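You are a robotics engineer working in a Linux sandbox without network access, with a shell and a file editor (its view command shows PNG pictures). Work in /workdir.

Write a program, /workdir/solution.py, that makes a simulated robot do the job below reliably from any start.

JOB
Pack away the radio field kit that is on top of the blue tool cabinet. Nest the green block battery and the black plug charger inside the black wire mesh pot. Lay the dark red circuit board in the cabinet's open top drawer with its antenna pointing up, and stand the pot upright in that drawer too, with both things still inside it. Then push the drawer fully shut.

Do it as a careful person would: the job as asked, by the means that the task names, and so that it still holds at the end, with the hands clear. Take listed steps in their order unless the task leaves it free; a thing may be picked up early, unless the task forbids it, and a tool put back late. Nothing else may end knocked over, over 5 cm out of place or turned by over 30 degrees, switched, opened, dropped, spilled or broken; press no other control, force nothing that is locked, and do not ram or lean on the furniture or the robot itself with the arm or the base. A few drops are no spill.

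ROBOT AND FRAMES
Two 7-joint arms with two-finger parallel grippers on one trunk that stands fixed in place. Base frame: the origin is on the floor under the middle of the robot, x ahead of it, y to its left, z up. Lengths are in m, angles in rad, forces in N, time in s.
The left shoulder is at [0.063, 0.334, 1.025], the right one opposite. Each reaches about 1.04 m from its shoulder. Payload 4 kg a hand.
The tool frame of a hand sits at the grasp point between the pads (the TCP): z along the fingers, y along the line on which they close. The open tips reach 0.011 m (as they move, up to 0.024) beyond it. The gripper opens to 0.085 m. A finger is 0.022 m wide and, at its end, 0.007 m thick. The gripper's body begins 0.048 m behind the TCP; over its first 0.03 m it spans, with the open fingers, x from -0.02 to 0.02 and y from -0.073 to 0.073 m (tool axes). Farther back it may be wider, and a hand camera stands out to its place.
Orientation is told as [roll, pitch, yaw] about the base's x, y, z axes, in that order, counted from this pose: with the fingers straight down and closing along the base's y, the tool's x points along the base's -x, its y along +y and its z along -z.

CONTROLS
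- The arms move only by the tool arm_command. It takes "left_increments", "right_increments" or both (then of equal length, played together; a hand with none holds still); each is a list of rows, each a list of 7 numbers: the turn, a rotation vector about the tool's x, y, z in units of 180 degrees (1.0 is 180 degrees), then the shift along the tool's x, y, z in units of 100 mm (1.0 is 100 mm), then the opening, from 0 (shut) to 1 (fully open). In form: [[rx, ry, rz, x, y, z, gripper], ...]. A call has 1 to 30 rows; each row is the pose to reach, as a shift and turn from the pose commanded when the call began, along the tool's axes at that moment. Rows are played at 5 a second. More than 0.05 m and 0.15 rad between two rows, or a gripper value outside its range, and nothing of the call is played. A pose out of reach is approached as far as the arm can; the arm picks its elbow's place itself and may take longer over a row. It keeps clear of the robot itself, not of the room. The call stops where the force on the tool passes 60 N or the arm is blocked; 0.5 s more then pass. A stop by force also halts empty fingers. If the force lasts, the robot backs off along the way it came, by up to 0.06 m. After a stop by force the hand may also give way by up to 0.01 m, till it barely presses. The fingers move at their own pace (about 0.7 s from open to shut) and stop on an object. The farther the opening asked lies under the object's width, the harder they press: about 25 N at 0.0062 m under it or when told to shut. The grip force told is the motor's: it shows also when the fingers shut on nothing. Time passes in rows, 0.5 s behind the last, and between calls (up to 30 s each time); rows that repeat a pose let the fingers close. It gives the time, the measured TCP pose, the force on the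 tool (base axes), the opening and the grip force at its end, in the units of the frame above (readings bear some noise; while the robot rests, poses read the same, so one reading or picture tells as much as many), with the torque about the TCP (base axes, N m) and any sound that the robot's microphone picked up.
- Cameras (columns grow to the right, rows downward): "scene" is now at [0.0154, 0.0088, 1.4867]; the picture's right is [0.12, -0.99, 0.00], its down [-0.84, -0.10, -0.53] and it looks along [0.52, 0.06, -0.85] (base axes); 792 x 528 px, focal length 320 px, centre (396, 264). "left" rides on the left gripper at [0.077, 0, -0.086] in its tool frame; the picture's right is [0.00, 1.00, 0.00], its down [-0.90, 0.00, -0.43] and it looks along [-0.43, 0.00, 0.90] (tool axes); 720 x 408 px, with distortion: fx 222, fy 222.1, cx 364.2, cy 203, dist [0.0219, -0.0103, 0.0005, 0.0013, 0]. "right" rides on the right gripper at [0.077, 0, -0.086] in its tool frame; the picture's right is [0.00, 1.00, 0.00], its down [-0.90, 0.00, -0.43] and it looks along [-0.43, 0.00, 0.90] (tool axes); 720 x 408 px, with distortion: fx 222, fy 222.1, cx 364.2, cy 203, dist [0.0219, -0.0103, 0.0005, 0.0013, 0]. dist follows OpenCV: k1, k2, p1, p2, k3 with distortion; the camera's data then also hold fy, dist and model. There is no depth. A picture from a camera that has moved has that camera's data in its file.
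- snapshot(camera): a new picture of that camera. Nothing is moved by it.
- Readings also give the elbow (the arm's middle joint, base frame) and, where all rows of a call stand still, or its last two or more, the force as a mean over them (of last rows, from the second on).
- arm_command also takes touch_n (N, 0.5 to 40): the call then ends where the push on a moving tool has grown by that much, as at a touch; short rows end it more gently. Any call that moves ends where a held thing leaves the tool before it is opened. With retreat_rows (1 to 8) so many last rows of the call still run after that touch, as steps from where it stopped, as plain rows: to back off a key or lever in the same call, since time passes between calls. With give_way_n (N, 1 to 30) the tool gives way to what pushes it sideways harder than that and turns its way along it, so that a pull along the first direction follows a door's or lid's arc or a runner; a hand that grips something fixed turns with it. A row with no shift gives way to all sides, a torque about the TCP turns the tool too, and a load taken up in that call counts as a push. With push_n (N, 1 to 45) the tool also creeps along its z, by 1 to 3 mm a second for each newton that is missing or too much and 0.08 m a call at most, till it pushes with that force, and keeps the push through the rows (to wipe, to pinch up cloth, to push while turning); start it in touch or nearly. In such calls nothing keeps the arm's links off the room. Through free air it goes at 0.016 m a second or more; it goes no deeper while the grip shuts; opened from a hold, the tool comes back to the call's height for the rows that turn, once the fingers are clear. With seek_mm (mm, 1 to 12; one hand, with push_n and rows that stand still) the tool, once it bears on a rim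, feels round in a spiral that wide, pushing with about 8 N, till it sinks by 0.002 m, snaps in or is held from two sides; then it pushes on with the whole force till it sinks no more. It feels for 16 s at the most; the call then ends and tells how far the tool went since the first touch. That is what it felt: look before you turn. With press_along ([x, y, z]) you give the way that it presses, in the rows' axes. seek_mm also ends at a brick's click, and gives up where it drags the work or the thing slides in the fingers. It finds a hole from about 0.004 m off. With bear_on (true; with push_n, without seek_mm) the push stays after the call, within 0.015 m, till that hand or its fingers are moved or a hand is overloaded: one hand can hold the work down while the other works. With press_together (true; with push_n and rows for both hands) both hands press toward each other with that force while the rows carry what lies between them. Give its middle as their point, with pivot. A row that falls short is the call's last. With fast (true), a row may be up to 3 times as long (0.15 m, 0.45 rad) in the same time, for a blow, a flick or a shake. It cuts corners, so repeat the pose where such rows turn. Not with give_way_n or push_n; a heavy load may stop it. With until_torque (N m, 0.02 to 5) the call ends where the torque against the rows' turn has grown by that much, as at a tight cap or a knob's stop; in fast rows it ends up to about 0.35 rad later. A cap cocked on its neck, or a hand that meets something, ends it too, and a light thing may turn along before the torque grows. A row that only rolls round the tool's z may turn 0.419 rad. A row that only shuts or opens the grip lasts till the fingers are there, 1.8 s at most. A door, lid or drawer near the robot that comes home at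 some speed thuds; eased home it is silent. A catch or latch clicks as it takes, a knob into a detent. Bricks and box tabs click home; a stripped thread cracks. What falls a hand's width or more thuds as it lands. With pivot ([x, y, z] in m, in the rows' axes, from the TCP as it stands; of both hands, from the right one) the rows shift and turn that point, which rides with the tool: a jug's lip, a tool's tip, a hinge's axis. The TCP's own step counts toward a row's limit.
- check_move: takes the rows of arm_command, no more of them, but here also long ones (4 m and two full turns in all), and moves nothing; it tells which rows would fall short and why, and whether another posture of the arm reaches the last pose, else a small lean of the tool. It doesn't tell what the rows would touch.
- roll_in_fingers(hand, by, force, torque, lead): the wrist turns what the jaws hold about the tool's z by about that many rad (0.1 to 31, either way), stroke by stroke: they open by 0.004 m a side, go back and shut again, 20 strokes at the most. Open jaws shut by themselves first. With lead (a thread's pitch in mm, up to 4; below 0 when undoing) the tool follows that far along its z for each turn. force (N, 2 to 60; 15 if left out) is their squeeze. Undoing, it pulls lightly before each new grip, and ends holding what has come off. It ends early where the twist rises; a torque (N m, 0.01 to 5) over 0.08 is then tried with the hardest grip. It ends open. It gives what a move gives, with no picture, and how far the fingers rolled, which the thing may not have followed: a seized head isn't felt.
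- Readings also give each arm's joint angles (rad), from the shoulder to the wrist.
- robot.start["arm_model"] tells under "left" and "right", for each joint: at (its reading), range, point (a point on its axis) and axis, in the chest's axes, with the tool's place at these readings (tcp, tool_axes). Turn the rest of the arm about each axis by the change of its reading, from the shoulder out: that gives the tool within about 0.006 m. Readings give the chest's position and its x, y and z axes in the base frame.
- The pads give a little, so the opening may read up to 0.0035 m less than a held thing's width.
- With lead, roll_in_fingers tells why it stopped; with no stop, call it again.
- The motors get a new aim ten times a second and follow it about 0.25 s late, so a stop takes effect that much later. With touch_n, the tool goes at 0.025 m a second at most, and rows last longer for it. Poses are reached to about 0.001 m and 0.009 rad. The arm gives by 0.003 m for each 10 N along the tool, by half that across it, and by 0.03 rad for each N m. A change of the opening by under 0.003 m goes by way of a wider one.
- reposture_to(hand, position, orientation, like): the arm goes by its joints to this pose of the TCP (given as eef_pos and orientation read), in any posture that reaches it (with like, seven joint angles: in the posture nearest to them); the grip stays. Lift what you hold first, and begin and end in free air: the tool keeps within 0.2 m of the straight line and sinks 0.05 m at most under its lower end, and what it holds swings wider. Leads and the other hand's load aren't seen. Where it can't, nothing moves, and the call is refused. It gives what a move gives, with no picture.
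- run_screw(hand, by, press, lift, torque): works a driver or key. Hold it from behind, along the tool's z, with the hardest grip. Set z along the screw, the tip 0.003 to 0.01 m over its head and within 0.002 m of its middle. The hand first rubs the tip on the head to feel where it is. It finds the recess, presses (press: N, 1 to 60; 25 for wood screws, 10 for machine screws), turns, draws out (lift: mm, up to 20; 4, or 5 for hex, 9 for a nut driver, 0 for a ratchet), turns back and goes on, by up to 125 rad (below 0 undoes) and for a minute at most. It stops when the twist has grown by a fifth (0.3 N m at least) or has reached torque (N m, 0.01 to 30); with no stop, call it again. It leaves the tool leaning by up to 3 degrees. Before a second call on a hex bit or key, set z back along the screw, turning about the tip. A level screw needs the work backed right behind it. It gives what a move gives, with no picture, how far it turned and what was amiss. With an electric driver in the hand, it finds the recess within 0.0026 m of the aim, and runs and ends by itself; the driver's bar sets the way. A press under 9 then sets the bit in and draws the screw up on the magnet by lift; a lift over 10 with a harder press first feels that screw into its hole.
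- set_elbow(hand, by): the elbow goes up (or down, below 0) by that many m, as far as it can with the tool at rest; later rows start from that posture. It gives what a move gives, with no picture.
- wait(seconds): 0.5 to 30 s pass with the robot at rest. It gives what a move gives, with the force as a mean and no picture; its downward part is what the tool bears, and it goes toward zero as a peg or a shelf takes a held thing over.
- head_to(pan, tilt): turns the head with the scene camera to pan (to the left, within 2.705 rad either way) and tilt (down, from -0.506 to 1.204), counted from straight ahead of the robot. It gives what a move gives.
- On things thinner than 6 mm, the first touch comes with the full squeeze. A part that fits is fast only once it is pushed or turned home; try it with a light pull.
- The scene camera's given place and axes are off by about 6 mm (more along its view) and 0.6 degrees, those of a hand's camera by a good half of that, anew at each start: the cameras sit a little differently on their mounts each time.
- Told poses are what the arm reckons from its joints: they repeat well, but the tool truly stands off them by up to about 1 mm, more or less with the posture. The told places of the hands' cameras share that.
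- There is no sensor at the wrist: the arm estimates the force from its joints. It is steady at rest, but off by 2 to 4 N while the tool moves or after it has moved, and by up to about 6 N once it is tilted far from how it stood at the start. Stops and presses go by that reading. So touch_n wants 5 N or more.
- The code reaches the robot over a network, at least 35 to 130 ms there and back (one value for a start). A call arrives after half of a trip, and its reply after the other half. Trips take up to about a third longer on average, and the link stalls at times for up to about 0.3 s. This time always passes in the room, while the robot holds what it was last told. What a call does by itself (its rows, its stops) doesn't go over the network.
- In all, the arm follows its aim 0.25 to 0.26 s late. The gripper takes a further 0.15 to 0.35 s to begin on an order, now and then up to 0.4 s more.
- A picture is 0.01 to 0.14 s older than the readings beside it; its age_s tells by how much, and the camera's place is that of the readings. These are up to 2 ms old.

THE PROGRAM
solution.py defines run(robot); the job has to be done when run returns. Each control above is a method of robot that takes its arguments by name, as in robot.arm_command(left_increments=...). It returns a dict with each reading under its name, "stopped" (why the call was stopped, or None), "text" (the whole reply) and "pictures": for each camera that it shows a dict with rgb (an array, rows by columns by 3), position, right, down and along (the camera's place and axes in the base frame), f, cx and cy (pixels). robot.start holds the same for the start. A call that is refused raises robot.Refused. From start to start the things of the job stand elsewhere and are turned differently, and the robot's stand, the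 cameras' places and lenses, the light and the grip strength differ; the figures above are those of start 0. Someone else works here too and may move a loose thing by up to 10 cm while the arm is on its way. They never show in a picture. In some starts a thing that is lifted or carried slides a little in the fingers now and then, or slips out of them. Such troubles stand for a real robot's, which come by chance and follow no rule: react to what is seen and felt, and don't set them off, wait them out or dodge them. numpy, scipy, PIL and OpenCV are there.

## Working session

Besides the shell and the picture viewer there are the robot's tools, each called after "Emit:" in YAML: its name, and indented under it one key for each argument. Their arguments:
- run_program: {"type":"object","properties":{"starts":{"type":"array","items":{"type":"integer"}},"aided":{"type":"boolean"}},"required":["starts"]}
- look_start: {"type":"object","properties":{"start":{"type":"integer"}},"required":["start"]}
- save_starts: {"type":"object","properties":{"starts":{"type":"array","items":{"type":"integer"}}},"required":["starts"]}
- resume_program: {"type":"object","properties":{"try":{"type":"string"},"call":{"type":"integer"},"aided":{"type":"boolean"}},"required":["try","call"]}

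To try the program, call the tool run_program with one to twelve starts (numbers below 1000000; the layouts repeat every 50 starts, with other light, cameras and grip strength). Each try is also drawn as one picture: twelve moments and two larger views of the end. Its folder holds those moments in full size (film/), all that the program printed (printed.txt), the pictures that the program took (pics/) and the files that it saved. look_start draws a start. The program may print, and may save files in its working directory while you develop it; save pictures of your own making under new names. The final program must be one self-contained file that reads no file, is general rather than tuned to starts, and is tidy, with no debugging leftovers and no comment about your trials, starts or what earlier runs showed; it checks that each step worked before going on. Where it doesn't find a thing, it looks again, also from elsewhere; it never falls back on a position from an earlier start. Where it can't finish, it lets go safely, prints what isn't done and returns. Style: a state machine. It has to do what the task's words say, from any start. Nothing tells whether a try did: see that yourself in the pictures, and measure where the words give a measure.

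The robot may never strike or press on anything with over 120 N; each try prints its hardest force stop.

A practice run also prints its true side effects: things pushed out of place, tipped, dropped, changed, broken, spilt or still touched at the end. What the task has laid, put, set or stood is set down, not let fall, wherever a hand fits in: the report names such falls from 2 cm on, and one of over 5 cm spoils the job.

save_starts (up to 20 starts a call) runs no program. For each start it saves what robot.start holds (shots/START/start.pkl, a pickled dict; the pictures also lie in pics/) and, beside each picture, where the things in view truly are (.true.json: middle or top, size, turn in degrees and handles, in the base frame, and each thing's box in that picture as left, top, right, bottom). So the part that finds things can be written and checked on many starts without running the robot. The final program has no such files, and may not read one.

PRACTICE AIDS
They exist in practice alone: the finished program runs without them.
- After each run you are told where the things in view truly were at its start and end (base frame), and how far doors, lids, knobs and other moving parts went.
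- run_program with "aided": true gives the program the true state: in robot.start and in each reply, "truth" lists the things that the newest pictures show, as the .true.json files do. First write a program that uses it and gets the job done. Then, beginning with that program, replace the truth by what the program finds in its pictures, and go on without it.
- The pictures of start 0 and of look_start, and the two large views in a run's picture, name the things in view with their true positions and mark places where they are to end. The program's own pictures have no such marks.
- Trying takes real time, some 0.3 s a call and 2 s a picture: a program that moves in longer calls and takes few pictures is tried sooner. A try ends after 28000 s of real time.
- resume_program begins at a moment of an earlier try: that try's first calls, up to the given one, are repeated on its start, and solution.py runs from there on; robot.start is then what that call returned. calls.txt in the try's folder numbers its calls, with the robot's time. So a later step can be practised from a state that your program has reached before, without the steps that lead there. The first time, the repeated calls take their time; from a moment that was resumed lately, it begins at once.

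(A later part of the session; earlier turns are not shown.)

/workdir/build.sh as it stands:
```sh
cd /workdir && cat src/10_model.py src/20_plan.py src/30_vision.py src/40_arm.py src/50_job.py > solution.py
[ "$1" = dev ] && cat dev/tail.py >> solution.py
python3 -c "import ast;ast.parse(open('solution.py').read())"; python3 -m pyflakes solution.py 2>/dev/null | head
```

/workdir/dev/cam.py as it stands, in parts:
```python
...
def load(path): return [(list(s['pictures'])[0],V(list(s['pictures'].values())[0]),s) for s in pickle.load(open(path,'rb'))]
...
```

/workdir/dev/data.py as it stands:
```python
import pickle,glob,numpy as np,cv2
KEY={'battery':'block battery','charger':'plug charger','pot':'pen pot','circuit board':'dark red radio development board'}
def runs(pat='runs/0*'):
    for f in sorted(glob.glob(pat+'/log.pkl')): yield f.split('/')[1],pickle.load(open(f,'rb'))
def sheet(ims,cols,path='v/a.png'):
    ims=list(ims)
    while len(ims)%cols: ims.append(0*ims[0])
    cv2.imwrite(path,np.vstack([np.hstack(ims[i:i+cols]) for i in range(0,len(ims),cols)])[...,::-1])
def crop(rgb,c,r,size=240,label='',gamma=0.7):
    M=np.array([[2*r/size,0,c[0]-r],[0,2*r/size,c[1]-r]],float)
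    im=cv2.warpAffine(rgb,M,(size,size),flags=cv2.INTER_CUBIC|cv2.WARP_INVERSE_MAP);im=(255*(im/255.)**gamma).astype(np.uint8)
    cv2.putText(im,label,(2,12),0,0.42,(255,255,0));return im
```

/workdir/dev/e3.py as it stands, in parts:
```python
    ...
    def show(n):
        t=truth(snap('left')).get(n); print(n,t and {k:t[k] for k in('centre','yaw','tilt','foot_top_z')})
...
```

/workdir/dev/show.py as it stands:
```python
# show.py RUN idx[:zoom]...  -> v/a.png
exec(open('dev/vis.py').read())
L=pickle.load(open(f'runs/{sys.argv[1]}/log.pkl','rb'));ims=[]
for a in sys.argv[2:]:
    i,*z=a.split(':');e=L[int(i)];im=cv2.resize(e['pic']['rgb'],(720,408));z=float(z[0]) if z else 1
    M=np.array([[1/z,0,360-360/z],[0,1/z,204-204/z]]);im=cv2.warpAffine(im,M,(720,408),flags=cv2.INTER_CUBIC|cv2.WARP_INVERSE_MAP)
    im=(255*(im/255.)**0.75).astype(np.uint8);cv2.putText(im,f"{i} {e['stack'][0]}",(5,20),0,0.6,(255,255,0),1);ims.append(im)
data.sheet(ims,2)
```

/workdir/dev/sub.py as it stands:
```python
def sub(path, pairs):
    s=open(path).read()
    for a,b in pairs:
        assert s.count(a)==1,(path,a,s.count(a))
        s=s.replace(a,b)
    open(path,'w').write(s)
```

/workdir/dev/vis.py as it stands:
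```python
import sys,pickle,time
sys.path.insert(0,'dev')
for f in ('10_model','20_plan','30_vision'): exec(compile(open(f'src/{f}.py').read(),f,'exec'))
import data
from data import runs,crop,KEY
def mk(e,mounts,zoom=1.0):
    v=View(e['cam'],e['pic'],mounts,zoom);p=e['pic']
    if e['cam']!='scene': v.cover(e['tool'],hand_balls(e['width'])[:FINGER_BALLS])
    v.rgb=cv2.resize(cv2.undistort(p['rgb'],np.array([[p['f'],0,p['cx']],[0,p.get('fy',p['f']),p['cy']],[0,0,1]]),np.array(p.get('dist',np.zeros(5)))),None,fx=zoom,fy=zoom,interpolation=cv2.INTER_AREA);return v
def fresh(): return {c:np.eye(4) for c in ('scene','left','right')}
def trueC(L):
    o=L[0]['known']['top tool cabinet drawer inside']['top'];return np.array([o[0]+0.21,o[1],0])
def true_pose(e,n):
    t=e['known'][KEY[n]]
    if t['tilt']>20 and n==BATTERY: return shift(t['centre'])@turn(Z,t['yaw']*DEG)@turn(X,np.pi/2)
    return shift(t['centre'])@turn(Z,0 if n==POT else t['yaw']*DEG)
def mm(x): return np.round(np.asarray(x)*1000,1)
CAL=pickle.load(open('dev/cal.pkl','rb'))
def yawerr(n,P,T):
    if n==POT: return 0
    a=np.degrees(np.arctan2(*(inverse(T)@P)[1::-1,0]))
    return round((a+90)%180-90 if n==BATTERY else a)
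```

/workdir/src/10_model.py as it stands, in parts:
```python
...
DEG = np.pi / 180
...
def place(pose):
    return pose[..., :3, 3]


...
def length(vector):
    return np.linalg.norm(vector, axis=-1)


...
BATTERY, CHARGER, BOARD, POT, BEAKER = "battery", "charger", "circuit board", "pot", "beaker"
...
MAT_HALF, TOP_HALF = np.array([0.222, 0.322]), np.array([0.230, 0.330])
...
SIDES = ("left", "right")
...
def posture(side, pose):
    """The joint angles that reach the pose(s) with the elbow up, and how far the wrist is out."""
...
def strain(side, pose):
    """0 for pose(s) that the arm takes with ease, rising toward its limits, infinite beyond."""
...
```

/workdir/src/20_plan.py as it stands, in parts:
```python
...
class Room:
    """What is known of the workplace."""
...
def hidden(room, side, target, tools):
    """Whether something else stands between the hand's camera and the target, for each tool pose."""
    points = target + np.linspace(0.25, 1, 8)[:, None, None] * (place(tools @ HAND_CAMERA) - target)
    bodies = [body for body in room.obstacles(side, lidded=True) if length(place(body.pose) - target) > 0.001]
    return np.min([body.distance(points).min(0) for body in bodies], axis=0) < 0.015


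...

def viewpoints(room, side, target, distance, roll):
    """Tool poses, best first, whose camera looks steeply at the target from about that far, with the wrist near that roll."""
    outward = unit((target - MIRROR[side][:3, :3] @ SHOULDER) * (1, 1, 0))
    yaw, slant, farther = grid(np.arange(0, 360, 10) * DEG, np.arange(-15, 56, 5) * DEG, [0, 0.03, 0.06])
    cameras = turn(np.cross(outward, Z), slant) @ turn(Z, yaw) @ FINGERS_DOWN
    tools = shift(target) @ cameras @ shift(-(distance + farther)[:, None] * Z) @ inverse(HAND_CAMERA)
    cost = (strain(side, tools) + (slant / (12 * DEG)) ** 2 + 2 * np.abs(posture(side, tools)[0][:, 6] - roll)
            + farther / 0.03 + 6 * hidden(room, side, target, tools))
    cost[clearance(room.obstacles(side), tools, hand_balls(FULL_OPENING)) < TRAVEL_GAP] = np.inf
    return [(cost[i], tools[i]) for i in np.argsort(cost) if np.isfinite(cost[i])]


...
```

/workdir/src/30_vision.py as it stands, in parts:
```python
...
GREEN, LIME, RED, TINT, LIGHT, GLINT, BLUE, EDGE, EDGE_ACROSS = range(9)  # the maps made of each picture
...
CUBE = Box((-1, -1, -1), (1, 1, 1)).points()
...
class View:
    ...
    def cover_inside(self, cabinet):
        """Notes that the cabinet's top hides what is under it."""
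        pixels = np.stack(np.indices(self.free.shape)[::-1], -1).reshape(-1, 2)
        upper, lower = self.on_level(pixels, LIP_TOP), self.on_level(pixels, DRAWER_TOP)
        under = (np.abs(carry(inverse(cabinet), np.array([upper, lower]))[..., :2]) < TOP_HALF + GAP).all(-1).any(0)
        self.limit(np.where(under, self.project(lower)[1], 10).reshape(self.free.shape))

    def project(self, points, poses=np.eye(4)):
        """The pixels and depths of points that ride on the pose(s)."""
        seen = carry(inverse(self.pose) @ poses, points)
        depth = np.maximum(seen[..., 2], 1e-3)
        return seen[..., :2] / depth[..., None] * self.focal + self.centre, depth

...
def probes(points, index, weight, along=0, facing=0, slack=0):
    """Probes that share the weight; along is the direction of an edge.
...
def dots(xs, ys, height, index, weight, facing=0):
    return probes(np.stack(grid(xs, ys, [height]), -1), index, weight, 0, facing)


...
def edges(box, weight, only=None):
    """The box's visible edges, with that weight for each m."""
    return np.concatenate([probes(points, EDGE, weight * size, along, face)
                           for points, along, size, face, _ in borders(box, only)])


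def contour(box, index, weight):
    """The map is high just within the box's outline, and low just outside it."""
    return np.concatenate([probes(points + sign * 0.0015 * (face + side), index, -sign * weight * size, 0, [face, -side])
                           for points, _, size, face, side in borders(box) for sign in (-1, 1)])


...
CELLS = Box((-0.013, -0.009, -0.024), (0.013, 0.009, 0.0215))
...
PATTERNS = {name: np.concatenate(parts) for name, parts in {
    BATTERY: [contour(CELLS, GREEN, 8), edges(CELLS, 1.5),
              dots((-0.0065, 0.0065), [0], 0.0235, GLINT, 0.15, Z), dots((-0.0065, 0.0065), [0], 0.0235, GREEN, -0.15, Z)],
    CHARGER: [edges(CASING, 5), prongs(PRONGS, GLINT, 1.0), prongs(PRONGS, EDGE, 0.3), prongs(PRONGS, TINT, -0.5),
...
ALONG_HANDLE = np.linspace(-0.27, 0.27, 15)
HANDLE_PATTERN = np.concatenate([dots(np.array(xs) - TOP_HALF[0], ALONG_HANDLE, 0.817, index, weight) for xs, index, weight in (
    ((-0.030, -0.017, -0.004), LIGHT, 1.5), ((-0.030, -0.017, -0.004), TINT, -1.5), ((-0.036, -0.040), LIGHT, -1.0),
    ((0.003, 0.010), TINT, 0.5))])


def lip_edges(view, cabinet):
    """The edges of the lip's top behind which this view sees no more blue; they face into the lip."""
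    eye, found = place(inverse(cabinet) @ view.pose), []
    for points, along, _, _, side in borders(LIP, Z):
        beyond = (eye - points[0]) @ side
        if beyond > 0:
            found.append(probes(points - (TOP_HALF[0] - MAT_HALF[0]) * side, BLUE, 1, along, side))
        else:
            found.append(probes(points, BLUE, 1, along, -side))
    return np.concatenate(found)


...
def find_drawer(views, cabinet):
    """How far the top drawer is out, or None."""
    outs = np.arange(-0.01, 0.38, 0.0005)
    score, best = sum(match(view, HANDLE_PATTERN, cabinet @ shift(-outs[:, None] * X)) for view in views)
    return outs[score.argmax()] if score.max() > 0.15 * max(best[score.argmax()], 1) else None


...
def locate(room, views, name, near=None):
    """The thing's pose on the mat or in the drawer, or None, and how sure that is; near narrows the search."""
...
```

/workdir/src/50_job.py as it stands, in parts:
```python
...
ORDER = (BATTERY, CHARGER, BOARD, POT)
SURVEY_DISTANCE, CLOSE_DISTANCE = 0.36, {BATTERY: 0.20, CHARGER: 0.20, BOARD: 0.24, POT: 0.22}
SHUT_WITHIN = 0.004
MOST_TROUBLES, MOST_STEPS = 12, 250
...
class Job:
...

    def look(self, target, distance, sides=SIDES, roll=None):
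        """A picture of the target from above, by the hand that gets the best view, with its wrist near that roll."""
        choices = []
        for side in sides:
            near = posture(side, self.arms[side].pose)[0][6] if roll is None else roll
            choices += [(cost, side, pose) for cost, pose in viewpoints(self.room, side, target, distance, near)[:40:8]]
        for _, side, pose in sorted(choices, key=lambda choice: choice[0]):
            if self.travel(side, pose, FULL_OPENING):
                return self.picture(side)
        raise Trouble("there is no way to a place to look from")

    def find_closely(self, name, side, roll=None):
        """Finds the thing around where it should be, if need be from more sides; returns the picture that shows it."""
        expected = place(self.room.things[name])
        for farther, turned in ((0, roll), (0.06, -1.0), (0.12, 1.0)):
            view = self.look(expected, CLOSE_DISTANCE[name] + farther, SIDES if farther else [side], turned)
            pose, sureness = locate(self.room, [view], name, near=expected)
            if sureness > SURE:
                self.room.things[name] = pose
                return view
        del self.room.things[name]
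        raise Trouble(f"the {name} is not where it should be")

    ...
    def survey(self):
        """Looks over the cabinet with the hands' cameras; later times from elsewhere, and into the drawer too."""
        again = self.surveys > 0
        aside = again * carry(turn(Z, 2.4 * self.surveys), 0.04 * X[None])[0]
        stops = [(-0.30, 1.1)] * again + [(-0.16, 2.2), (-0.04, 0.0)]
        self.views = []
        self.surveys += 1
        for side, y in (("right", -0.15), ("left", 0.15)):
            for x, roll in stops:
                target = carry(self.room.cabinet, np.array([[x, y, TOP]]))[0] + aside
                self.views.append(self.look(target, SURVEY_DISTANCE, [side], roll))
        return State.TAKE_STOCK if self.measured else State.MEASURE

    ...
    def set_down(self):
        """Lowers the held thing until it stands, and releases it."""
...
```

View /workdir/v/b.png

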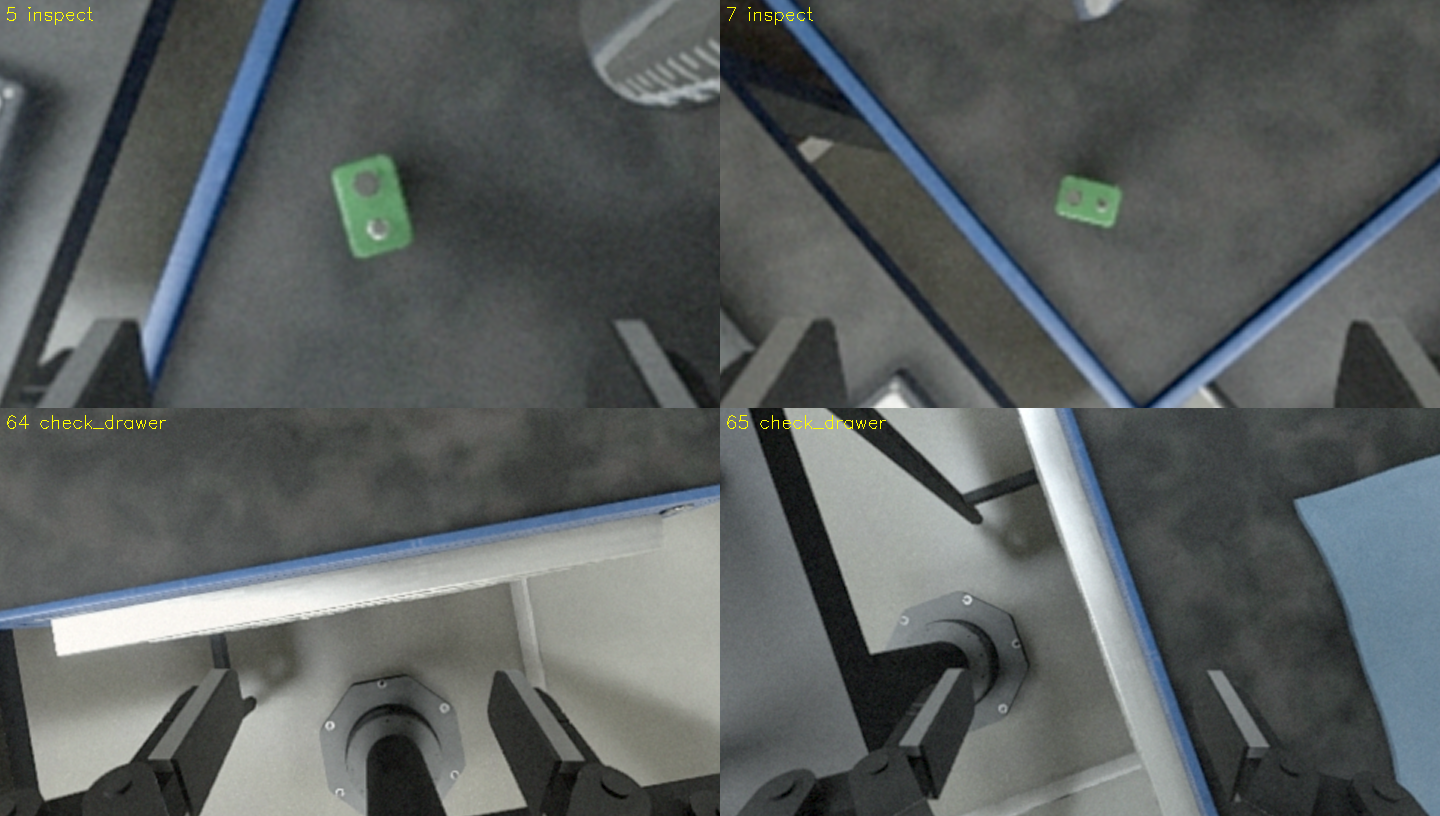

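View /workdir/v/a.png

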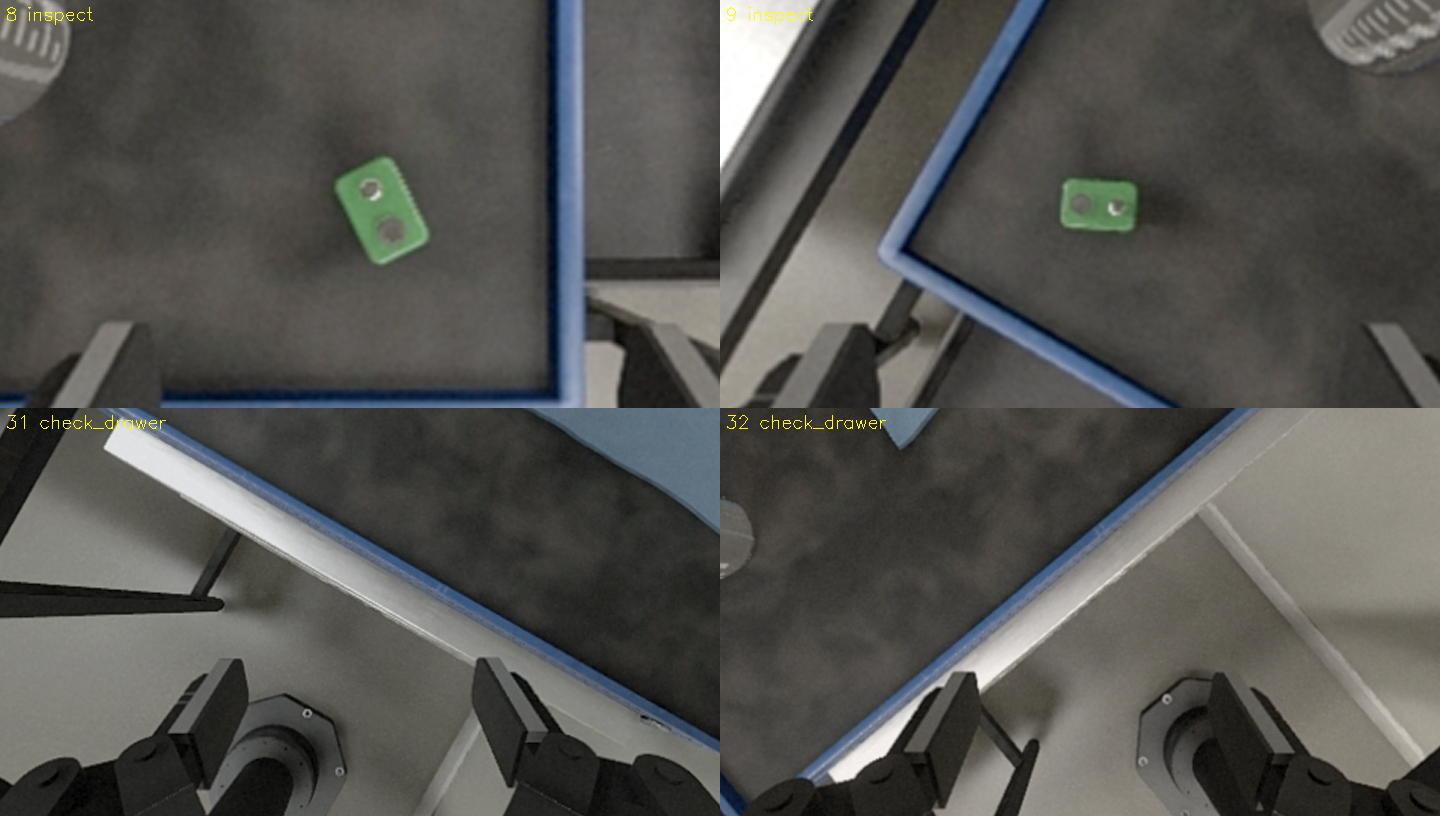

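```bash
cd /workdir && python3 - <<'E'
exec(open('dev/sub.py').read())
s=open('src/30_vision.py').read()
a=s.index('HANDLE_PATTERN = ');b=s.index('def lip_edges')
s=s[:a]+'''HANDLE_PATTERN = np.concatenate([
    dots(np.array(xs) - TOP_HALF[0], ALONG_HANDLE, 0.817, index, weight) for xs, index, weight in (
        ((-0.030, -0.017, -0.004), LIGHT, 1.0), ((-0.036, -0.040), LIGHT, -0.5), ((0.002, 0.006), LIGHT, -0.5),
        ((-0.028, -0.017, -0.007, -0.002), TINT, -2.0), ((0.002, 0.007), TINT, 1.0))])


'''+s[b:]
open('src/30_vision.py','w').write(s)
sub('src/30_vision.py',[
('self.project(lower)[1], 10)','self.project(lower)[1] + 0.012, 10)'),
('''    BATTERY: [contour(CELLS, GREEN, 8), edges(CELLS, 1.5),
''','''    BATTERY: [contour(CELLS, GREEN, 8), edges(CELLS, 1.5), probes(CUBE * (0.010, 0.006, 0.018), GREEN, 0.6),
''')])
sub('src/20_plan.py',[
('''def viewpoints(room, side, target, distance, roll):
    """Tool poses, best first, whose camera looks steeply at the target from about that far, with the wrist near that roll."""
''','''def viewpoints(room, side, target, distance, best_slant, roll):
    """Tool poses from which the hand's camera looks down at the target, with their costs, best first.

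    They keep near the given distance, the slant of the view and the roll of the wrist.
    """
'''),
('''    cost = (strain(side, tools) + (slant / (12 * DEG)) ** 2 + 2 * np.abs(posture(side, tools)[0][:, 6] - roll)
            + farther / 0.03 + 6 * hidden(room, side, target, tools))''','''    cost = (strain(side, tools) + ((slant - best_slant) / (12 * DEG)) ** 2 + farther / 0.03
            + 2 * np.abs(posture(side, tools)[0][:, 6] - roll) + 6 * hidden(room, side, target, tools))''')])
sub('src/50_job.py',[
('''SURVEY_DISTANCE, CLOSE_DISTANCE = 0.36, {BATTERY: 0.20, CHARGER: 0.20, BOARD: 0.24, POT: 0.22}
''','''# The distance and the slant from which each thing shows best.
CLOSE_LOOK = {BATTERY: (0.20, 25 * DEG), CHARGER: (0.20, 10 * DEG), BOARD: (0.24, 0), POT: (0.22, 0)}
'''),
('''    def look(self, target, distance, sides=SIDES, roll=None):
        """A picture of the target from above, by the hand that gets the best view, with its wrist near that roll."""''',
'''    def look(self, target, distance, slant=0, sides=SIDES, roll=None):
        """A picture of the target from above, by the hand that gets the best view of it."""'''),
('''            choices += [(cost, side, pose) for cost, pose in viewpoints(self.room, side, target, distance, near)[:40:8]]
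''','''            poses = viewpoints(self.room, side, target, distance, slant, near)
            choices += [(cost, side, pose) for cost, pose in poses[:40:8]]
'''),
('''        expected = place(self.room.things[name])
''','''        expected, (distance, slant) = place(self.room.things[name]), CLOSE_LOOK[name]
'''),
('CLOSE_DISTANCE[name] + farther, SIDES','distance + farther, slant, SIDES'),
('self.look(target, SURVEY_DISTANCE, [side], roll)','self.look(target, 0.36, sides=[side], roll=roll)'),
])
s=open('dev/vis.py').read()
s+='''
import os
def cal_of(n): return pickle.load(open(f'runs/{n}/cal.pkl','rb')) if os.path.exists(f'runs/{n}/cal.pkl') else CAL[n]
'''
open('dev/vis.py','w').write(s)
E
cat > dev/w6.py <<'E'
exec(open('dev/vis.py').read())
for n,L in runs():
    cab,M=cal_of(n);H=[mk(e,M) for e in L[1:5]]
    o=[round(find_drawer(H,cab) or -1,4)]
    room=Room(cab,0.2,things={k:true_pose(L[4],k) for k in (BOARD,POT)})
    p,s=locate(room,H,BATTERY);o+=['bat %.2f e%.1f'%(s,length(mm(place(p)-place(true_pose(L[4],BATTERY)))))]
    for e in L:
        if e['stack'][0]=='check_drawer':
            v=mk(e,M);v.cover_inside(cab);d=find_drawer([v],cab);o.append(d if d is None else round(d,4))
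        if e['stack'][0]=='inspect' and e['name']==BATTERY:
            v=mk(e,M);T=true_pose(e,BATTERY);p,s=locate(room,[v],BATTERY,near=place(T));o+=['%.2f/%.0f'%(s,length(mm(place(p)-place(T))))]
    print(n,*o)
E
python3 dev/w6.py
```

```text
009_start0 0.2005 bat 0.27 e1.2
010_start23 0.201 bat 0.20 e1.5
010_start26 0.2005 bat 0.30 e0.6
010_start28 0.2005 bat 0.27 e0.6
010_start3 0.201 bat 0.25 e0.9
010_start32 0.2005 bat 0.24 e0.7
010_start9 0.201 bat 0.23 e0.5
014_start125 0.201 bat 0.24 e2.3
014_start162 0.2005 bat 0.20 e1.3
014_start213 0.201 bat 0.26 e1.5
014_start251 0.2005 bat 0.25 e0.6
014_start322 0.2005 bat 0.30 e0.7
014_start386 0.2 bat 0.22 e0.6
014_start429 0.2005 bat 0.28 e1.8
014_start469 0.2005 bat 0.26 e0.7
014_start530 0.2 bat 0.21 e1.1
014_start567 0.2005 bat 0.26 e1.3
014_start608 0.201 bat 0.23 e0.7
014_start73 0.201 bat 0.26 e0.8
015_start50 0.2005 bat 0.25 e1.6 0.18/2 0.13/1 0.09/1 0.18/2 0.13/2 0.09/1 0.19/2 0.13/1 0.10/2 0.19/2 0.13/2 0.09/2 0.18/2 0.13/2 0.09/1 0.20/2 -0.0025 -0.0005 0.0 -0.0005 -0.001 -0.0005 0.0 -0.0005
015_start75 0.2005 bat 0.29 e1.6 0.32/1 0.19/1 0.13/1 0.10/2 0.30/1 -0.002 0.0 -0.0005 0.0 -0.0005 -0.0005 -0.0015 -0.001 -0.001 -0.001 -0.0005 -0.0005
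```

```bash
cd /workdir && sh build.sh dev
```

```text
(no output)
```

Emit:
run_program:
  starts: [28,162,322,73,530,567,109,136]
  aided: true

```text
start 28: the program ran to its end; ended at 443 s after 208 calls; force stops 0; side effects: none; picture: runs/016_start28/film.png
truly, at the start (base frame, m): block battery middle [0.863, 0.086, 0.874], turned -136.0 degrees; pen pot middle [0.695, -0.048, 0.899], turned -14.0 degrees; plug charger middle [0.882, 0.262, 0.862], turned 9.0 degrees; dark red radio development board middle [0.673, -0.238, 0.858], turned 96.0 degrees; top tool cabinet drawer inside top [0.616, -0.04, 0.706], turned -90.0 degrees; top tool cabinet drawer middle [0.519, -0.04, 0.741], slid to 0.2 (shut 0.0, open 0.375)
truly, at the end (base frame, m): block battery middle [0.742, -0.004, 0.719], turned 108.0 degrees; pen pot middle [0.742, -0.006, 0.755], turned 2.0 degrees; plug charger middle [0.74, -0.002, 0.74], turned -169.0 degrees; dark red radio development board middle [0.708, -0.218, 0.714], turned 4.0 degrees; top tool cabinet drawer middle [0.719, -0.04, 0.741], slid to -0.0 (shut 0.0, open 0.375); TARE key middle [0.561, 0.397, 0.822], slid to -0.0 (shut 0.0, open 0.002)
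truly, parts that move: top tool cabinet drawer slides from 0 (shut) to 375 (open) mm: 200 at the start, -0 to 200 on the way, -0 at the end; TARE key slides from 0 (shut) to 2 (open) mm: -0 at the start, -0 to -0 on the way, -0 at the end; hot plate switch turns from -12 (shut) to 12 (open) degrees: -12 at the start, -12 to -12 on the way, -12 at the end; hot plate heat knob turns from -120 (shut) to 120 (open) degrees: -0 at the start, -0 to -0 on the way, -0 at the end; hot plate cooling rotor turns from 0 (shut) to 360 (open) degrees: 0 at the start, 0 to 0 on the way, 0 at the end; second tool cabinet drawer slides from 0 (shut) to 375 (open) mm: 0 at the start, 0 to 0 on the way, 0 at the end
The battery is in the pot.
The charger is on a handier spot.
The charger has been moved.
The charger is in the pot.
  STOP 111 stopped in row 6 (right hand): the held thing left the tool; the commanded pose is now the
CARRY: the right arm did not get through: stopped in row 6 (right hand): the held thing left the tool; the commanded pose is now the measured one
The circuit board is in the drawer.
The pot is in the drawer.
The drawer is shut, and the job is done.
steps 54 pics 32 ['drawer -0.0004999999999999918']

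start 162: the program ran to its end; ended at 460 s after 207 calls; force stops 0; side effects: none; picture: runs/016_start162/film.png
truly, at the start (base frame, m): block battery middle [0.736, 0.041, 0.874], turned 87.0 degrees; pen pot middle [0.642, -0.109, 0.899], turned -105.0 degrees; plug charger middle [0.81, 0.202, 0.862], turned 66.0 degrees; dark red radio development board middle [0.637, -0.274, 0.858], turned -3.0 degrees; top tool cabinet drawer inside top [0.566, -0.09, 0.706], turned -90.0 degrees; top tool cabinet drawer middle [0.469, -0.09, 0.741], slid to 0.2 (shut 0.0, open 0.375); stub antenna middle [0.673, -0.315, 0.896], turned -3.0 degrees; radio module middle [0.66, -0.306, 0.867], turned -3.0 degrees; purple pasted board middle [0.565, 0.54, 0.801], turned -78.0 degrees; TARE key middle [0.511, 0.347, 0.822], slid to -0.0 (shut 0.0, open 0.002); parts scale middle [0.565, 0.385, 0.811], turned -90.0 degrees; solder reel middle [0.645, 0.555, 0.813], turned -70.0 degrees
truly, at the end (base frame, m): top tool cabinet drawer middle [0.669, -0.09, 0.741], slid to -0.0 (shut 0.0, open 0.375); TARE key middle [0.511, 0.347, 0.822], slid to -0.0 (shut 0.0, open 0.002); parts scale middle [0.565, 0.385, 0.811], turned -90.0 degrees
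truly, parts that move: top tool cabinet drawer slides from 0 (shut) to 375 (open) mm: 200 at the start, -0 to 200 on the way, -0 at the end; TARE key slides from 0 (shut) to 2 (open) mm: -0 at the start, -0 to -0 on the way, -0 at the end; hot plate switch turns from -12 (shut) to 12 (open) degrees: -12 at the start, -12 to -12 on the way, -12 at the end; hot plate heat knob turns from -120 (shut) to 120 (open) degrees: -0 at the start, -0 to -0 on the way, -0 at the end; hot plate cooling rotor turns from 0 (shut) to 360 (open) degrees: 0 at the start, 0 to 0 on the way, 0 at the end
The battery is in the pot.
The charger is on a handier spot.
The charger is in the pot.
   locate 16 circuit board n1 s0.30 e4.3
  STOP 110 stopped in row 8 (right hand): the held thing left the tool; the commanded pose is now the
CARRY: the right arm did not get through: stopped in row 8 (right hand): the held thing left the tool; the commanded pose is now the measured one
The circuit board is in the drawer.
The pot is in the drawer.
The drawer is shut, and the job is done.
steps 52 pics 31 ['drawer -0.0024999999999999935']

start 322: the program ran to its end; ended at 306 s after 149 calls; force stops 0; side effects: none; picture: runs/016_start322/film.png
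truly, at the start (base frame, m): block battery middle [0.859, 0.027, 0.874], turned 174.0 degrees; pen pot middle [0.767, 0.029, 0.899], turned 8.0 degrees; plug charger middle [0.815, 0.198, 0.862], turned 101.0 degrees; dark red radio development board middle [0.782, -0.241, 0.858], turned 81.0 degrees; top tool cabinet drawer inside top [0.716, -0.04, 0.706], turned -90.0 degrees; top tool cabinet drawer middle [0.619, -0.04, 0.741], slid to 0.2 (shut 0.0, open 0.375); TARE key middle [0.661, 0.397, 0.822], slid to -0.0 (shut 0.0, open 0.002)
truly, at the end (base frame, m): block battery middle [0.853, -0.004, 0.735], turned -80.0 degrees; pen pot middle [0.84, -0.004, 0.755], turned 29.0 degrees; plug charger middle [0.83, -0.011, 0.741], turned -64.0 degrees; dark red radio development board middle [0.823, -0.212, 0.714], turned 156.0 degrees; top tool cabinet drawer middle [0.819, -0.04, 0.741], slid to -0.0 (shut 0.0, open 0.375)
truly, parts that move: top tool cabinet drawer slides from 0 (shut) to 375 (open) mm: 200 at the start, -0 to 200 on the way, -0 at the end; TARE key slides from 0 (shut) to 2 (open) mm: -0 at the start, -0 to -0 on the way, -0 at the end; hot plate switch turns from -12 (shut) to 12 (open) degrees: -12 at the start, -12 to -12 on the way, -12 at the end; hot plate heat knob turns from -120 (shut) to 120 (open) degrees: -0 at the start, -0 to -0 on the way, -0 at the end; hot plate cooling rotor turns from 0 (shut) to 360 (open) degrees: 0 at the start, 0 to 0 on the way, 0 at the end
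The pot is on a handier spot.
The battery is in the pot.
The charger is in the pot.
The circuit board is in the drawer.
The pot is in the drawer.
The drawer is shut, and the job is done.
steps 44 pics 23 ['drawer -0.0014999999999999927']

start 73: the program ran to its end; ended at 410 s after 195 calls; force stops 0; side effects: none; picture: runs/016_start73/film.png
truly, at the start (base frame, m): block battery middle [0.963, 0.076, 0.874], turned 74.0 degrees; pen pot middle [0.764, -0.034, 0.899], turned -79.0 degrees; plug charger middle [0.806, 0.204, 0.862], turned 110.0 degrees; dark red radio development board middle [0.813, -0.224, 0.858], turned -3.0 degrees; top tool cabinet drawer inside top [0.716, -0.04, 0.706], turned -90.0 degrees; top tool cabinet drawer middle [0.619, -0.04, 0.741], slid to 0.2 (shut 0.0, open 0.375)
truly, at the end (base frame, m): block battery middle [0.835, 0.027, 0.719], turned -164.0 degrees; pen pot middle [0.839, 0.032, 0.755], turned -73.0 degrees; plug charger middle [0.845, 0.049, 0.759], turned 16.0 degrees; dark red radio development board middle [0.807, -0.179, 0.714], turned 147.0 degrees; top tool cabinet drawer middle [0.819, -0.04, 0.741], slid to -0.0 (shut 0.0, open 0.375)
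truly, parts that move: top tool cabinet drawer slides from 0 (shut) to 375 (open) mm: 200 at the start, -0 to 200 on the way, -0 at the end; TARE key slides from 0 (shut) to 2 (open) mm: -0 at the start, -0 to -0 on the way, -0 at the end; hot plate switch turns from -12 (shut) to 12 (open) degrees: -12 at the start, -12 to -12 on the way, -12 at the end; hot plate heat knob turns from -120 (shut) to 120 (open) degrees: -0 at the start, -0 to -0 on the way, -0 at the end; hot plate cooling rotor turns from 0 (shut) to 360 (open) degrees: 0 at the start, 0 to 0 on the way, 0 at the end
SET_DOWN: the battery is no longer in the fingers
The battery is in the pot.
The charger is in the pot.
The circuit board is in the drawer.
The pot is in the drawer.
The drawer is shut, and the job is done.
steps 48 pics 29 ['drawer -0.0009999999999999922']

start 530: the program ran to its end; ended at 357 s after 149 calls; force stops 0; side effects: none; picture: runs/016_start530/film.png
truly, at the start (base frame, m): block battery middle [0.821, -0.034, 0.874], turned -76.0 degrees; pen pot middle [0.698, -0.001, 0.899], turned 102.0 degrees; plug charger middle [0.599, 0.141, 0.862], turned -98.0 degrees; dark red radio development board middle [0.588, -0.127, 0.858], turned -180.0 degrees; top tool cabinet drawer inside top [0.566, -0.09, 0.706], turned -90.0 degrees; top tool cabinet drawer middle [0.469, -0.09, 0.741], slid to 0.2 (shut 0.0, open 0.375); stub antenna middle [0.55, -0.087, 0.896], turned -180.0 degrees; radio module middle [0.563, -0.096, 0.867], turned -180.0 degrees; TARE key middle [0.511, 0.347, 0.822], slid to -0.0 (shut 0.0, open 0.002)
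truly, at the end (base frame, m): top tool cabinet drawer middle [0.669, -0.09, 0.741], slid to -0.0 (shut 0.0, open 0.375); TARE key middle [0.511, 0.347, 0.822], slid to -0.0 (shut 0.0, open 0.002); parts scale middle [0.565, 0.385, 0.811], turned -90.0 degrees; purple pasted board middle [0.565, 0.54, 0.801], turned -78.0 degrees
truly, parts that move: top tool cabinet drawer slides from 0 (shut) to 375 (open) mm: 200 at the start, -0 to 200 on the way, -0 at the end; TARE key slides from 0 (shut) to 2 (open) mm: -0 at the start, -0 to -0 on the way, -0 at the end; hot plate switch turns from -12 (shut) to 12 (open) degrees: -12 at the start, -12 to -12 on the way, -12 at the end; hot plate heat knob turns from -120 (shut) to 120 (open) degrees: -0 at the start, -0 to -0 on the way, -0 at the end
The battery is in the pot.
   locate 12 pot n1 s0.07 e1.2
The charger is in the pot.
The circuit board is in the drawer.
   locate 17 pot n1 s0.08 e1.0
   locate 20 pot n1 s0.05 e1.3
The pot is in the drawer.
The drawer is shut, and the job is done.
steps 37 pics 23 ['drawer 8.673617379884035e-18']

start 567: the program ran to its end; ended at 261 s after 123 calls; force stops 0; side effects: none; picture: runs/016_start567/film.png
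truly, at the start (base frame, m): block battery middle [0.543, -0.021, 0.874], turned 106.0 degrees; pen pot middle [0.768, 0.004, 0.899], turned 0.0 degrees; plug charger middle [0.634, -0.006, 0.862], turned -62.0 degrees; dark red radio development board middle [0.566, -0.266, 0.858], turned -41.0 degrees; top tool cabinet drawer inside top [0.516, -0.09, 0.706], turned -90.0 degrees; top tool cabinet drawer middle [0.419, -0.09, 0.741], slid to 0.2 (shut 0.0, open 0.375); stub antenna middle [0.569, -0.321, 0.896], turned -41.0 degrees; radio module middle [0.565, -0.306, 0.867], turned -41.0 degrees; TARE key middle [0.461, 0.347, 0.822], slid to -0.0 (shut 0.0, open 0.002); empty beaker middle [0.7, 0.11, 0.897], turned -90.0 degrees; parts scale middle [0.515, 0.385, 0.811], turned -90.0 degrees
truly, at the end (base frame, m): top tool cabinet drawer middle [0.619, -0.09, 0.741], slid to -0.0 (shut 0.0, open 0.375); TARE key middle [0.461, 0.347, 0.822], slid to -0.0 (shut 0.0, open 0.002); parts scale middle [0.515, 0.385, 0.811], turned -90.0 degrees; purple pasted board middle [0.515, 0.54, 0.801], turned -78.0 degrees
truly, parts that move: top tool cabinet drawer slides from 0 (shut) to 375 (open) mm: 200 at the start, -0 to 200 on the way, -0 at the end; TARE key slides from 0 (shut) to 2 (open) mm: -0 at the start, -0 to -0 on the way, -0 at the end; hot plate switch turns from -12 (shut) to 12 (open) degrees: -12 at the start, -12 to -12 on the way, -12 at the end; hot plate heat knob turns from -120 (shut) to 120 (open) degrees: -0 at the start, -0 to -0 on the way, -0 at the end; development board RESET button slides from 0 (shut) to 1 (open) mm: -0 at the start, -0 to -0 on the way, -0 at the end; hot plate cooling rotor turns from 0 (shut) to 360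 (open) degrees: 0 at the start, 0 to 0 on the way, 0 at the end
The battery is in the pot.
The charger is in the pot.
The circuit board is in the drawer.
The pot is in the drawer.
The drawer is shut, and the job is done.
steps 37 pics 20 ['drawer -0.0014999999999999927']

start 109: the program ran to its end; ended at 327 s after 162 calls; force stops 0; side effects: none; picture: runs/016_start109/film.png
truly, at the start (base frame, m): block battery middle [0.886, -0.035, 0.874], turned 178.0 degrees; pen pot middle [0.799, -0.014, 0.899], turned -69.0 degrees; plug charger middle [0.901, 0.095, 0.862], turned 174.0 degrees; dark red radio development board middle [0.842, -0.19, 0.858], turned -179.0 degrees; top tool cabinet drawer inside top [0.766, 0.01, 0.706], turned -90.0 degrees; top tool cabinet drawer middle [0.669, 0.01, 0.741], slid to 0.2 (shut 0.0, open 0.375)
truly, at the end (base frame, m): top tool cabinet drawer middle [0.869, 0.01, 0.741], slid to -0.0 (shut 0.0, open 0.375)
truly, parts that move: top tool cabinet drawer slides from 0 (shut) to 375 (open) mm: 200 at the start, -0 to 200 on the way, -0 at the end; TARE key slides from 0 (shut) to 2 (open) mm: -0 at the start, -0 to -0 on the way, -0 at the end; hot plate switch turns from -12 (shut) to 12 (open) degrees: -12 at the start, -12 to -12 on the way, -12 at the end; hot plate heat knob turns from -120 (shut) to 120 (open) degrees: -0 at the start, -0 to -0 on the way, -0 at the end; hot plate cooling rotor turns from 0 (shut) to 360 (open) degrees: 0 at the start, 0 to 0 on the way, 0 at the end; second tool cabinet drawer slides from 0 (shut) to 375 (open) mm: 0 at the start, 0 to 0 on the way, 0 at the end
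The pot is on a handier spot.
The battery is in the pot.
The charger is in the pot.
The circuit board is in the drawer.
The pot is in the drawer.
The drawer is shut, and the job is done.
steps 44 pics 23 ['drawer -0.0014999999999999927']

start 136: the program ran to its end; ended at 427 s after 201 calls; force stops 0; side effects: none; picture: runs/016_start136/film.png
truly, at the start (base frame, m): block battery middle [0.883, 0.052, 0.874], turned 137.0 degrees; pen pot middle [0.762, -0.057, 0.899], turned -52.0 degrees; plug charger middle [0.919, 0.248, 0.862], turned 6.0 degrees; dark red radio development board middle [0.776, -0.224, 0.858], turned 86.0 degrees; top tool cabinet drawer inside top [0.716, -0.04, 0.706], turned -90.0 degrees; top tool cabinet drawer middle [0.619, -0.04, 0.741], slid to 0.2 (shut 0.0, open 0.375); TARE key middle [0.661, 0.397, 0.822], slid to -0.0 (shut 0.0, open 0.002)
truly, at the end (base frame, m): pen pot middle [0.843, 0.027, 0.755], turned -39.0 degrees; plug charger middle [0.843, 0.031, 0.74], turned 158.0 degrees; dark red radio development board middle [0.807, -0.179, 0.714], turned 145.0 degrees; top tool cabinet drawer middle [0.819, -0.04, 0.741], slid to -0.0 (shut 0.0, open 0.375)
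truly, parts that move: top tool cabinet drawer slides from 0 (shut) to 375 (open) mm: 200 at the start, -0 to 200 on the way, -0 at the end; TARE key slides from 0 (shut) to 2 (open) mm: -0 at the start, -0 to -0 on the way, -0 at the end; hot plate switch turns from -12 (shut) to 12 (open) degrees: -12 at the start, -12 to -12 on the way, -12 at the end; hot plate heat knob turns from -120 (shut) to 120 (open) degrees: -0 at the start, -0 to -0 on the way, -0 at the end; BTN0 button slides from 0 (shut) to 1 (open) mm: -0 at the start, -0 to -0 on the way, -0 at the end; BTN1 button slides from 0 (shut) to 1 (open) mm: -0 at the start, -0 to -0 on the way, -0 at the end; hot plate cooling rotor turns from 0 (shut) to 360 (open) degrees: 0 at the start, 0 to 0 on the way, 0 at the end
  STOP 33 stopped in row 10 (left hand): the held thing left the tool; the commanded pose is now the
CARRY: the left arm did not get through: stopped in row 10 (left hand): the held thing left the tool; the commanded pose is now the measured one
The battery is in the pot.
The charger is on a handier spot.
The charger is in the pot.
The circuit board is in the drawer.
The pot is in the drawer.
The drawer is shut, and the job is done.
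steps 52 pics 31 ['drawer -0.0014999999999999927']
```

```bash
cd /workdir
sed -n 1,40p runs/016_start73/trace.txt; python3 - <<'E'
import pickle,numpy as np
C=pickle.load(open('runs/016_start73/calls.pkl','rb'))
for i,(c,a,r,st) in enumerate(C[:40]):
    if st in('grasp','carry','set_down','recover') and c!='snapshot': print(i,st,a,r['stopped'] and r['stopped'][:70],r['right_eef_pos'],r['right_orientation'],r['right_grip_width'],r['right_ft_force'])
L=pickle.load(open('runs/016_start73/log.pkl','rb'))
for i,e in enumerate(L[:18]):
    t=e['known'].get('block battery');print(i,e['stack'][0],t and (t['centre'],t['yaw'],t['tilt']))
E
```

```text
begin calls 0-4 t17 cpu0 
survey calls 4-22 t44 cpu1 
drawer 0.20050000000000018
measure calls 22-22 t44 cpu0 
locate 4 circuit board n4 s0.20 e0.2
locate 4 pot n4 s0.24 e1.0
locate 4 battery n4 s0.26 e1.4
locate 4 charger n4 s0.29 e1.8
take_stock calls 22-22 t44 cpu5 
choose calls 22-22 t44 cpu5 battery right top_places c31>6 w0.0853
locate 5 battery n1 s0.33 e2.0
inspect calls 22-27 t67 cpu1 battery right top_places c31>6 w0.0853
choose calls 27-27 t67 cpu7 battery right top_places c21>7 w0.0853
locate 6 battery n1 s0.32 e1.5
inspect calls 27-31 t79 cpu1 battery right top_places c21>7 w0.0853
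fit 7 battery 0.76 b2.6
reach calls 31-35 t85 cpu0 battery right top_places c21>7 w0.0420
grasp calls 35-38 t91 cpu0 battery right top_places c21>7 w0.0176
carry calls 38-42 t105 cpu0 battery right top_places c21>7 w0.0176
set_down calls 42-44 t108 cpu0 battery right top_places c21>7 w0.0000
recover calls 44-47 t111 cpu0 battery right top_places c21>7 w0.0000
survey calls 47-72 t147 cpu3 battery right top_places c21>7 w0.0848
locate 13 circuit board n6 s0.18 e0.5
locate 13 pot n6 s0.27 e1.4
locate 13 battery n6 s0.25 e1.8
locate 13 charger n6 s0.28 e1.7
take_stock calls 72-72 t147 cpu9 battery right top_places c21>7 w0.0848
choose calls 72-72 t147 cpu3 battery right nestings c1>5 w0.0848
locate 14 battery n1 s0.27 e2.8
inspect calls 72-78 t172 cpu2 battery right nestings c1>5 w0.0848
fit 15 battery 0.68 b2.4
reach calls 78-81 t178 cpu0 battery right nestings c1>5 w0.0420
grasp calls 81-84 t185 cpu0 battery right nestings c1>5 w0.0176
carry calls 84-88 t195 cpu0 battery right nestings c1>5 w0.0176
fit 16 pot 0.63 b1.8
aim calls 88-89 t195 cpu0 battery right nestings c1>5 w0.0176
nest calls 89-94 t207 cpu0 battery right nestings c1>5 w0.0224
locate 17 pot n1 s0.23 e1.0
check calls 94-98 t212 cpu1 battery right nestings c1>5 w0.0853
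choose calls 98-98 t212 cpu2 charger left nestings c0>10 w0.0853
35 grasp {'touch_n': 7.0} None [0.9509, 0.0646, 0.9035] [0.461, 0.998, -1.855] 0.042 [3.8, -0.1, 2.9]
36 grasp {} None [0.9509, 0.065, 0.9044] [0.464, 1.0, -1.852] 0.0176 [5.5, -0.4, 5.3]
37 grasp {} None [0.9509, 0.065, 0.9044] [0.464, 1.0, -1.852] 0.0176 [5.6, -0.6, 5.2]
38 carry {} None [0.9284, 0.0448, 0.9718] [0.461, 0.997, -1.853] 0.0176 [3.8, 0.7, 1.8]
39 carry {} None [0.7828, 0.1163, 0.9398] [-0.01, 0.564, -2.498] 0.0176 [3.3, 0.6, 0.3]
0 begin ([0.963, 0.076, 0.874], 74.0, 0)
1 survey ([0.963, 0.076, 0.874], 74.0, 0)
2 survey ([0.963, 0.076, 0.874], 74.0, 0)
3 survey ([0.963, 0.076, 0.874], 74.0, 0)
4 survey ([0.963, 0.076, 0.874], 74.0, 0)
5 inspect ([0.963, 0.076, 0.874], 74.0, 0)
6 inspect ([0.963, 0.076, 0.874], 74.0, 0)
7 reach ([0.963, 0.076, 0.874], 74.0, 0)
8 survey ([0.764, 0.141, 0.874], -8.0, 0)
9 survey ([0.764, 0.141, 0.874], -8.0, 0)
10 survey ([0.764, 0.141, 0.874], -8.0, 0)
11 survey ([0.764, 0.141, 0.874], -8.0, 0)
12 survey ([0.764, 0.141, 0.874], -8.0, 0)
13 survey ([0.764, 0.141, 0.874], -8.0, 0)
14 inspect ([0.764, 0.141, 0.874], -8.0, 0)
15 reach ([0.764, 0.141, 0.874], -8.0, 0)
16 aim ([0.77, -0.035, 1.001], 61.0, 60)
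17 check ([0.766, -0.039, 0.863], -170.0, 90)
```

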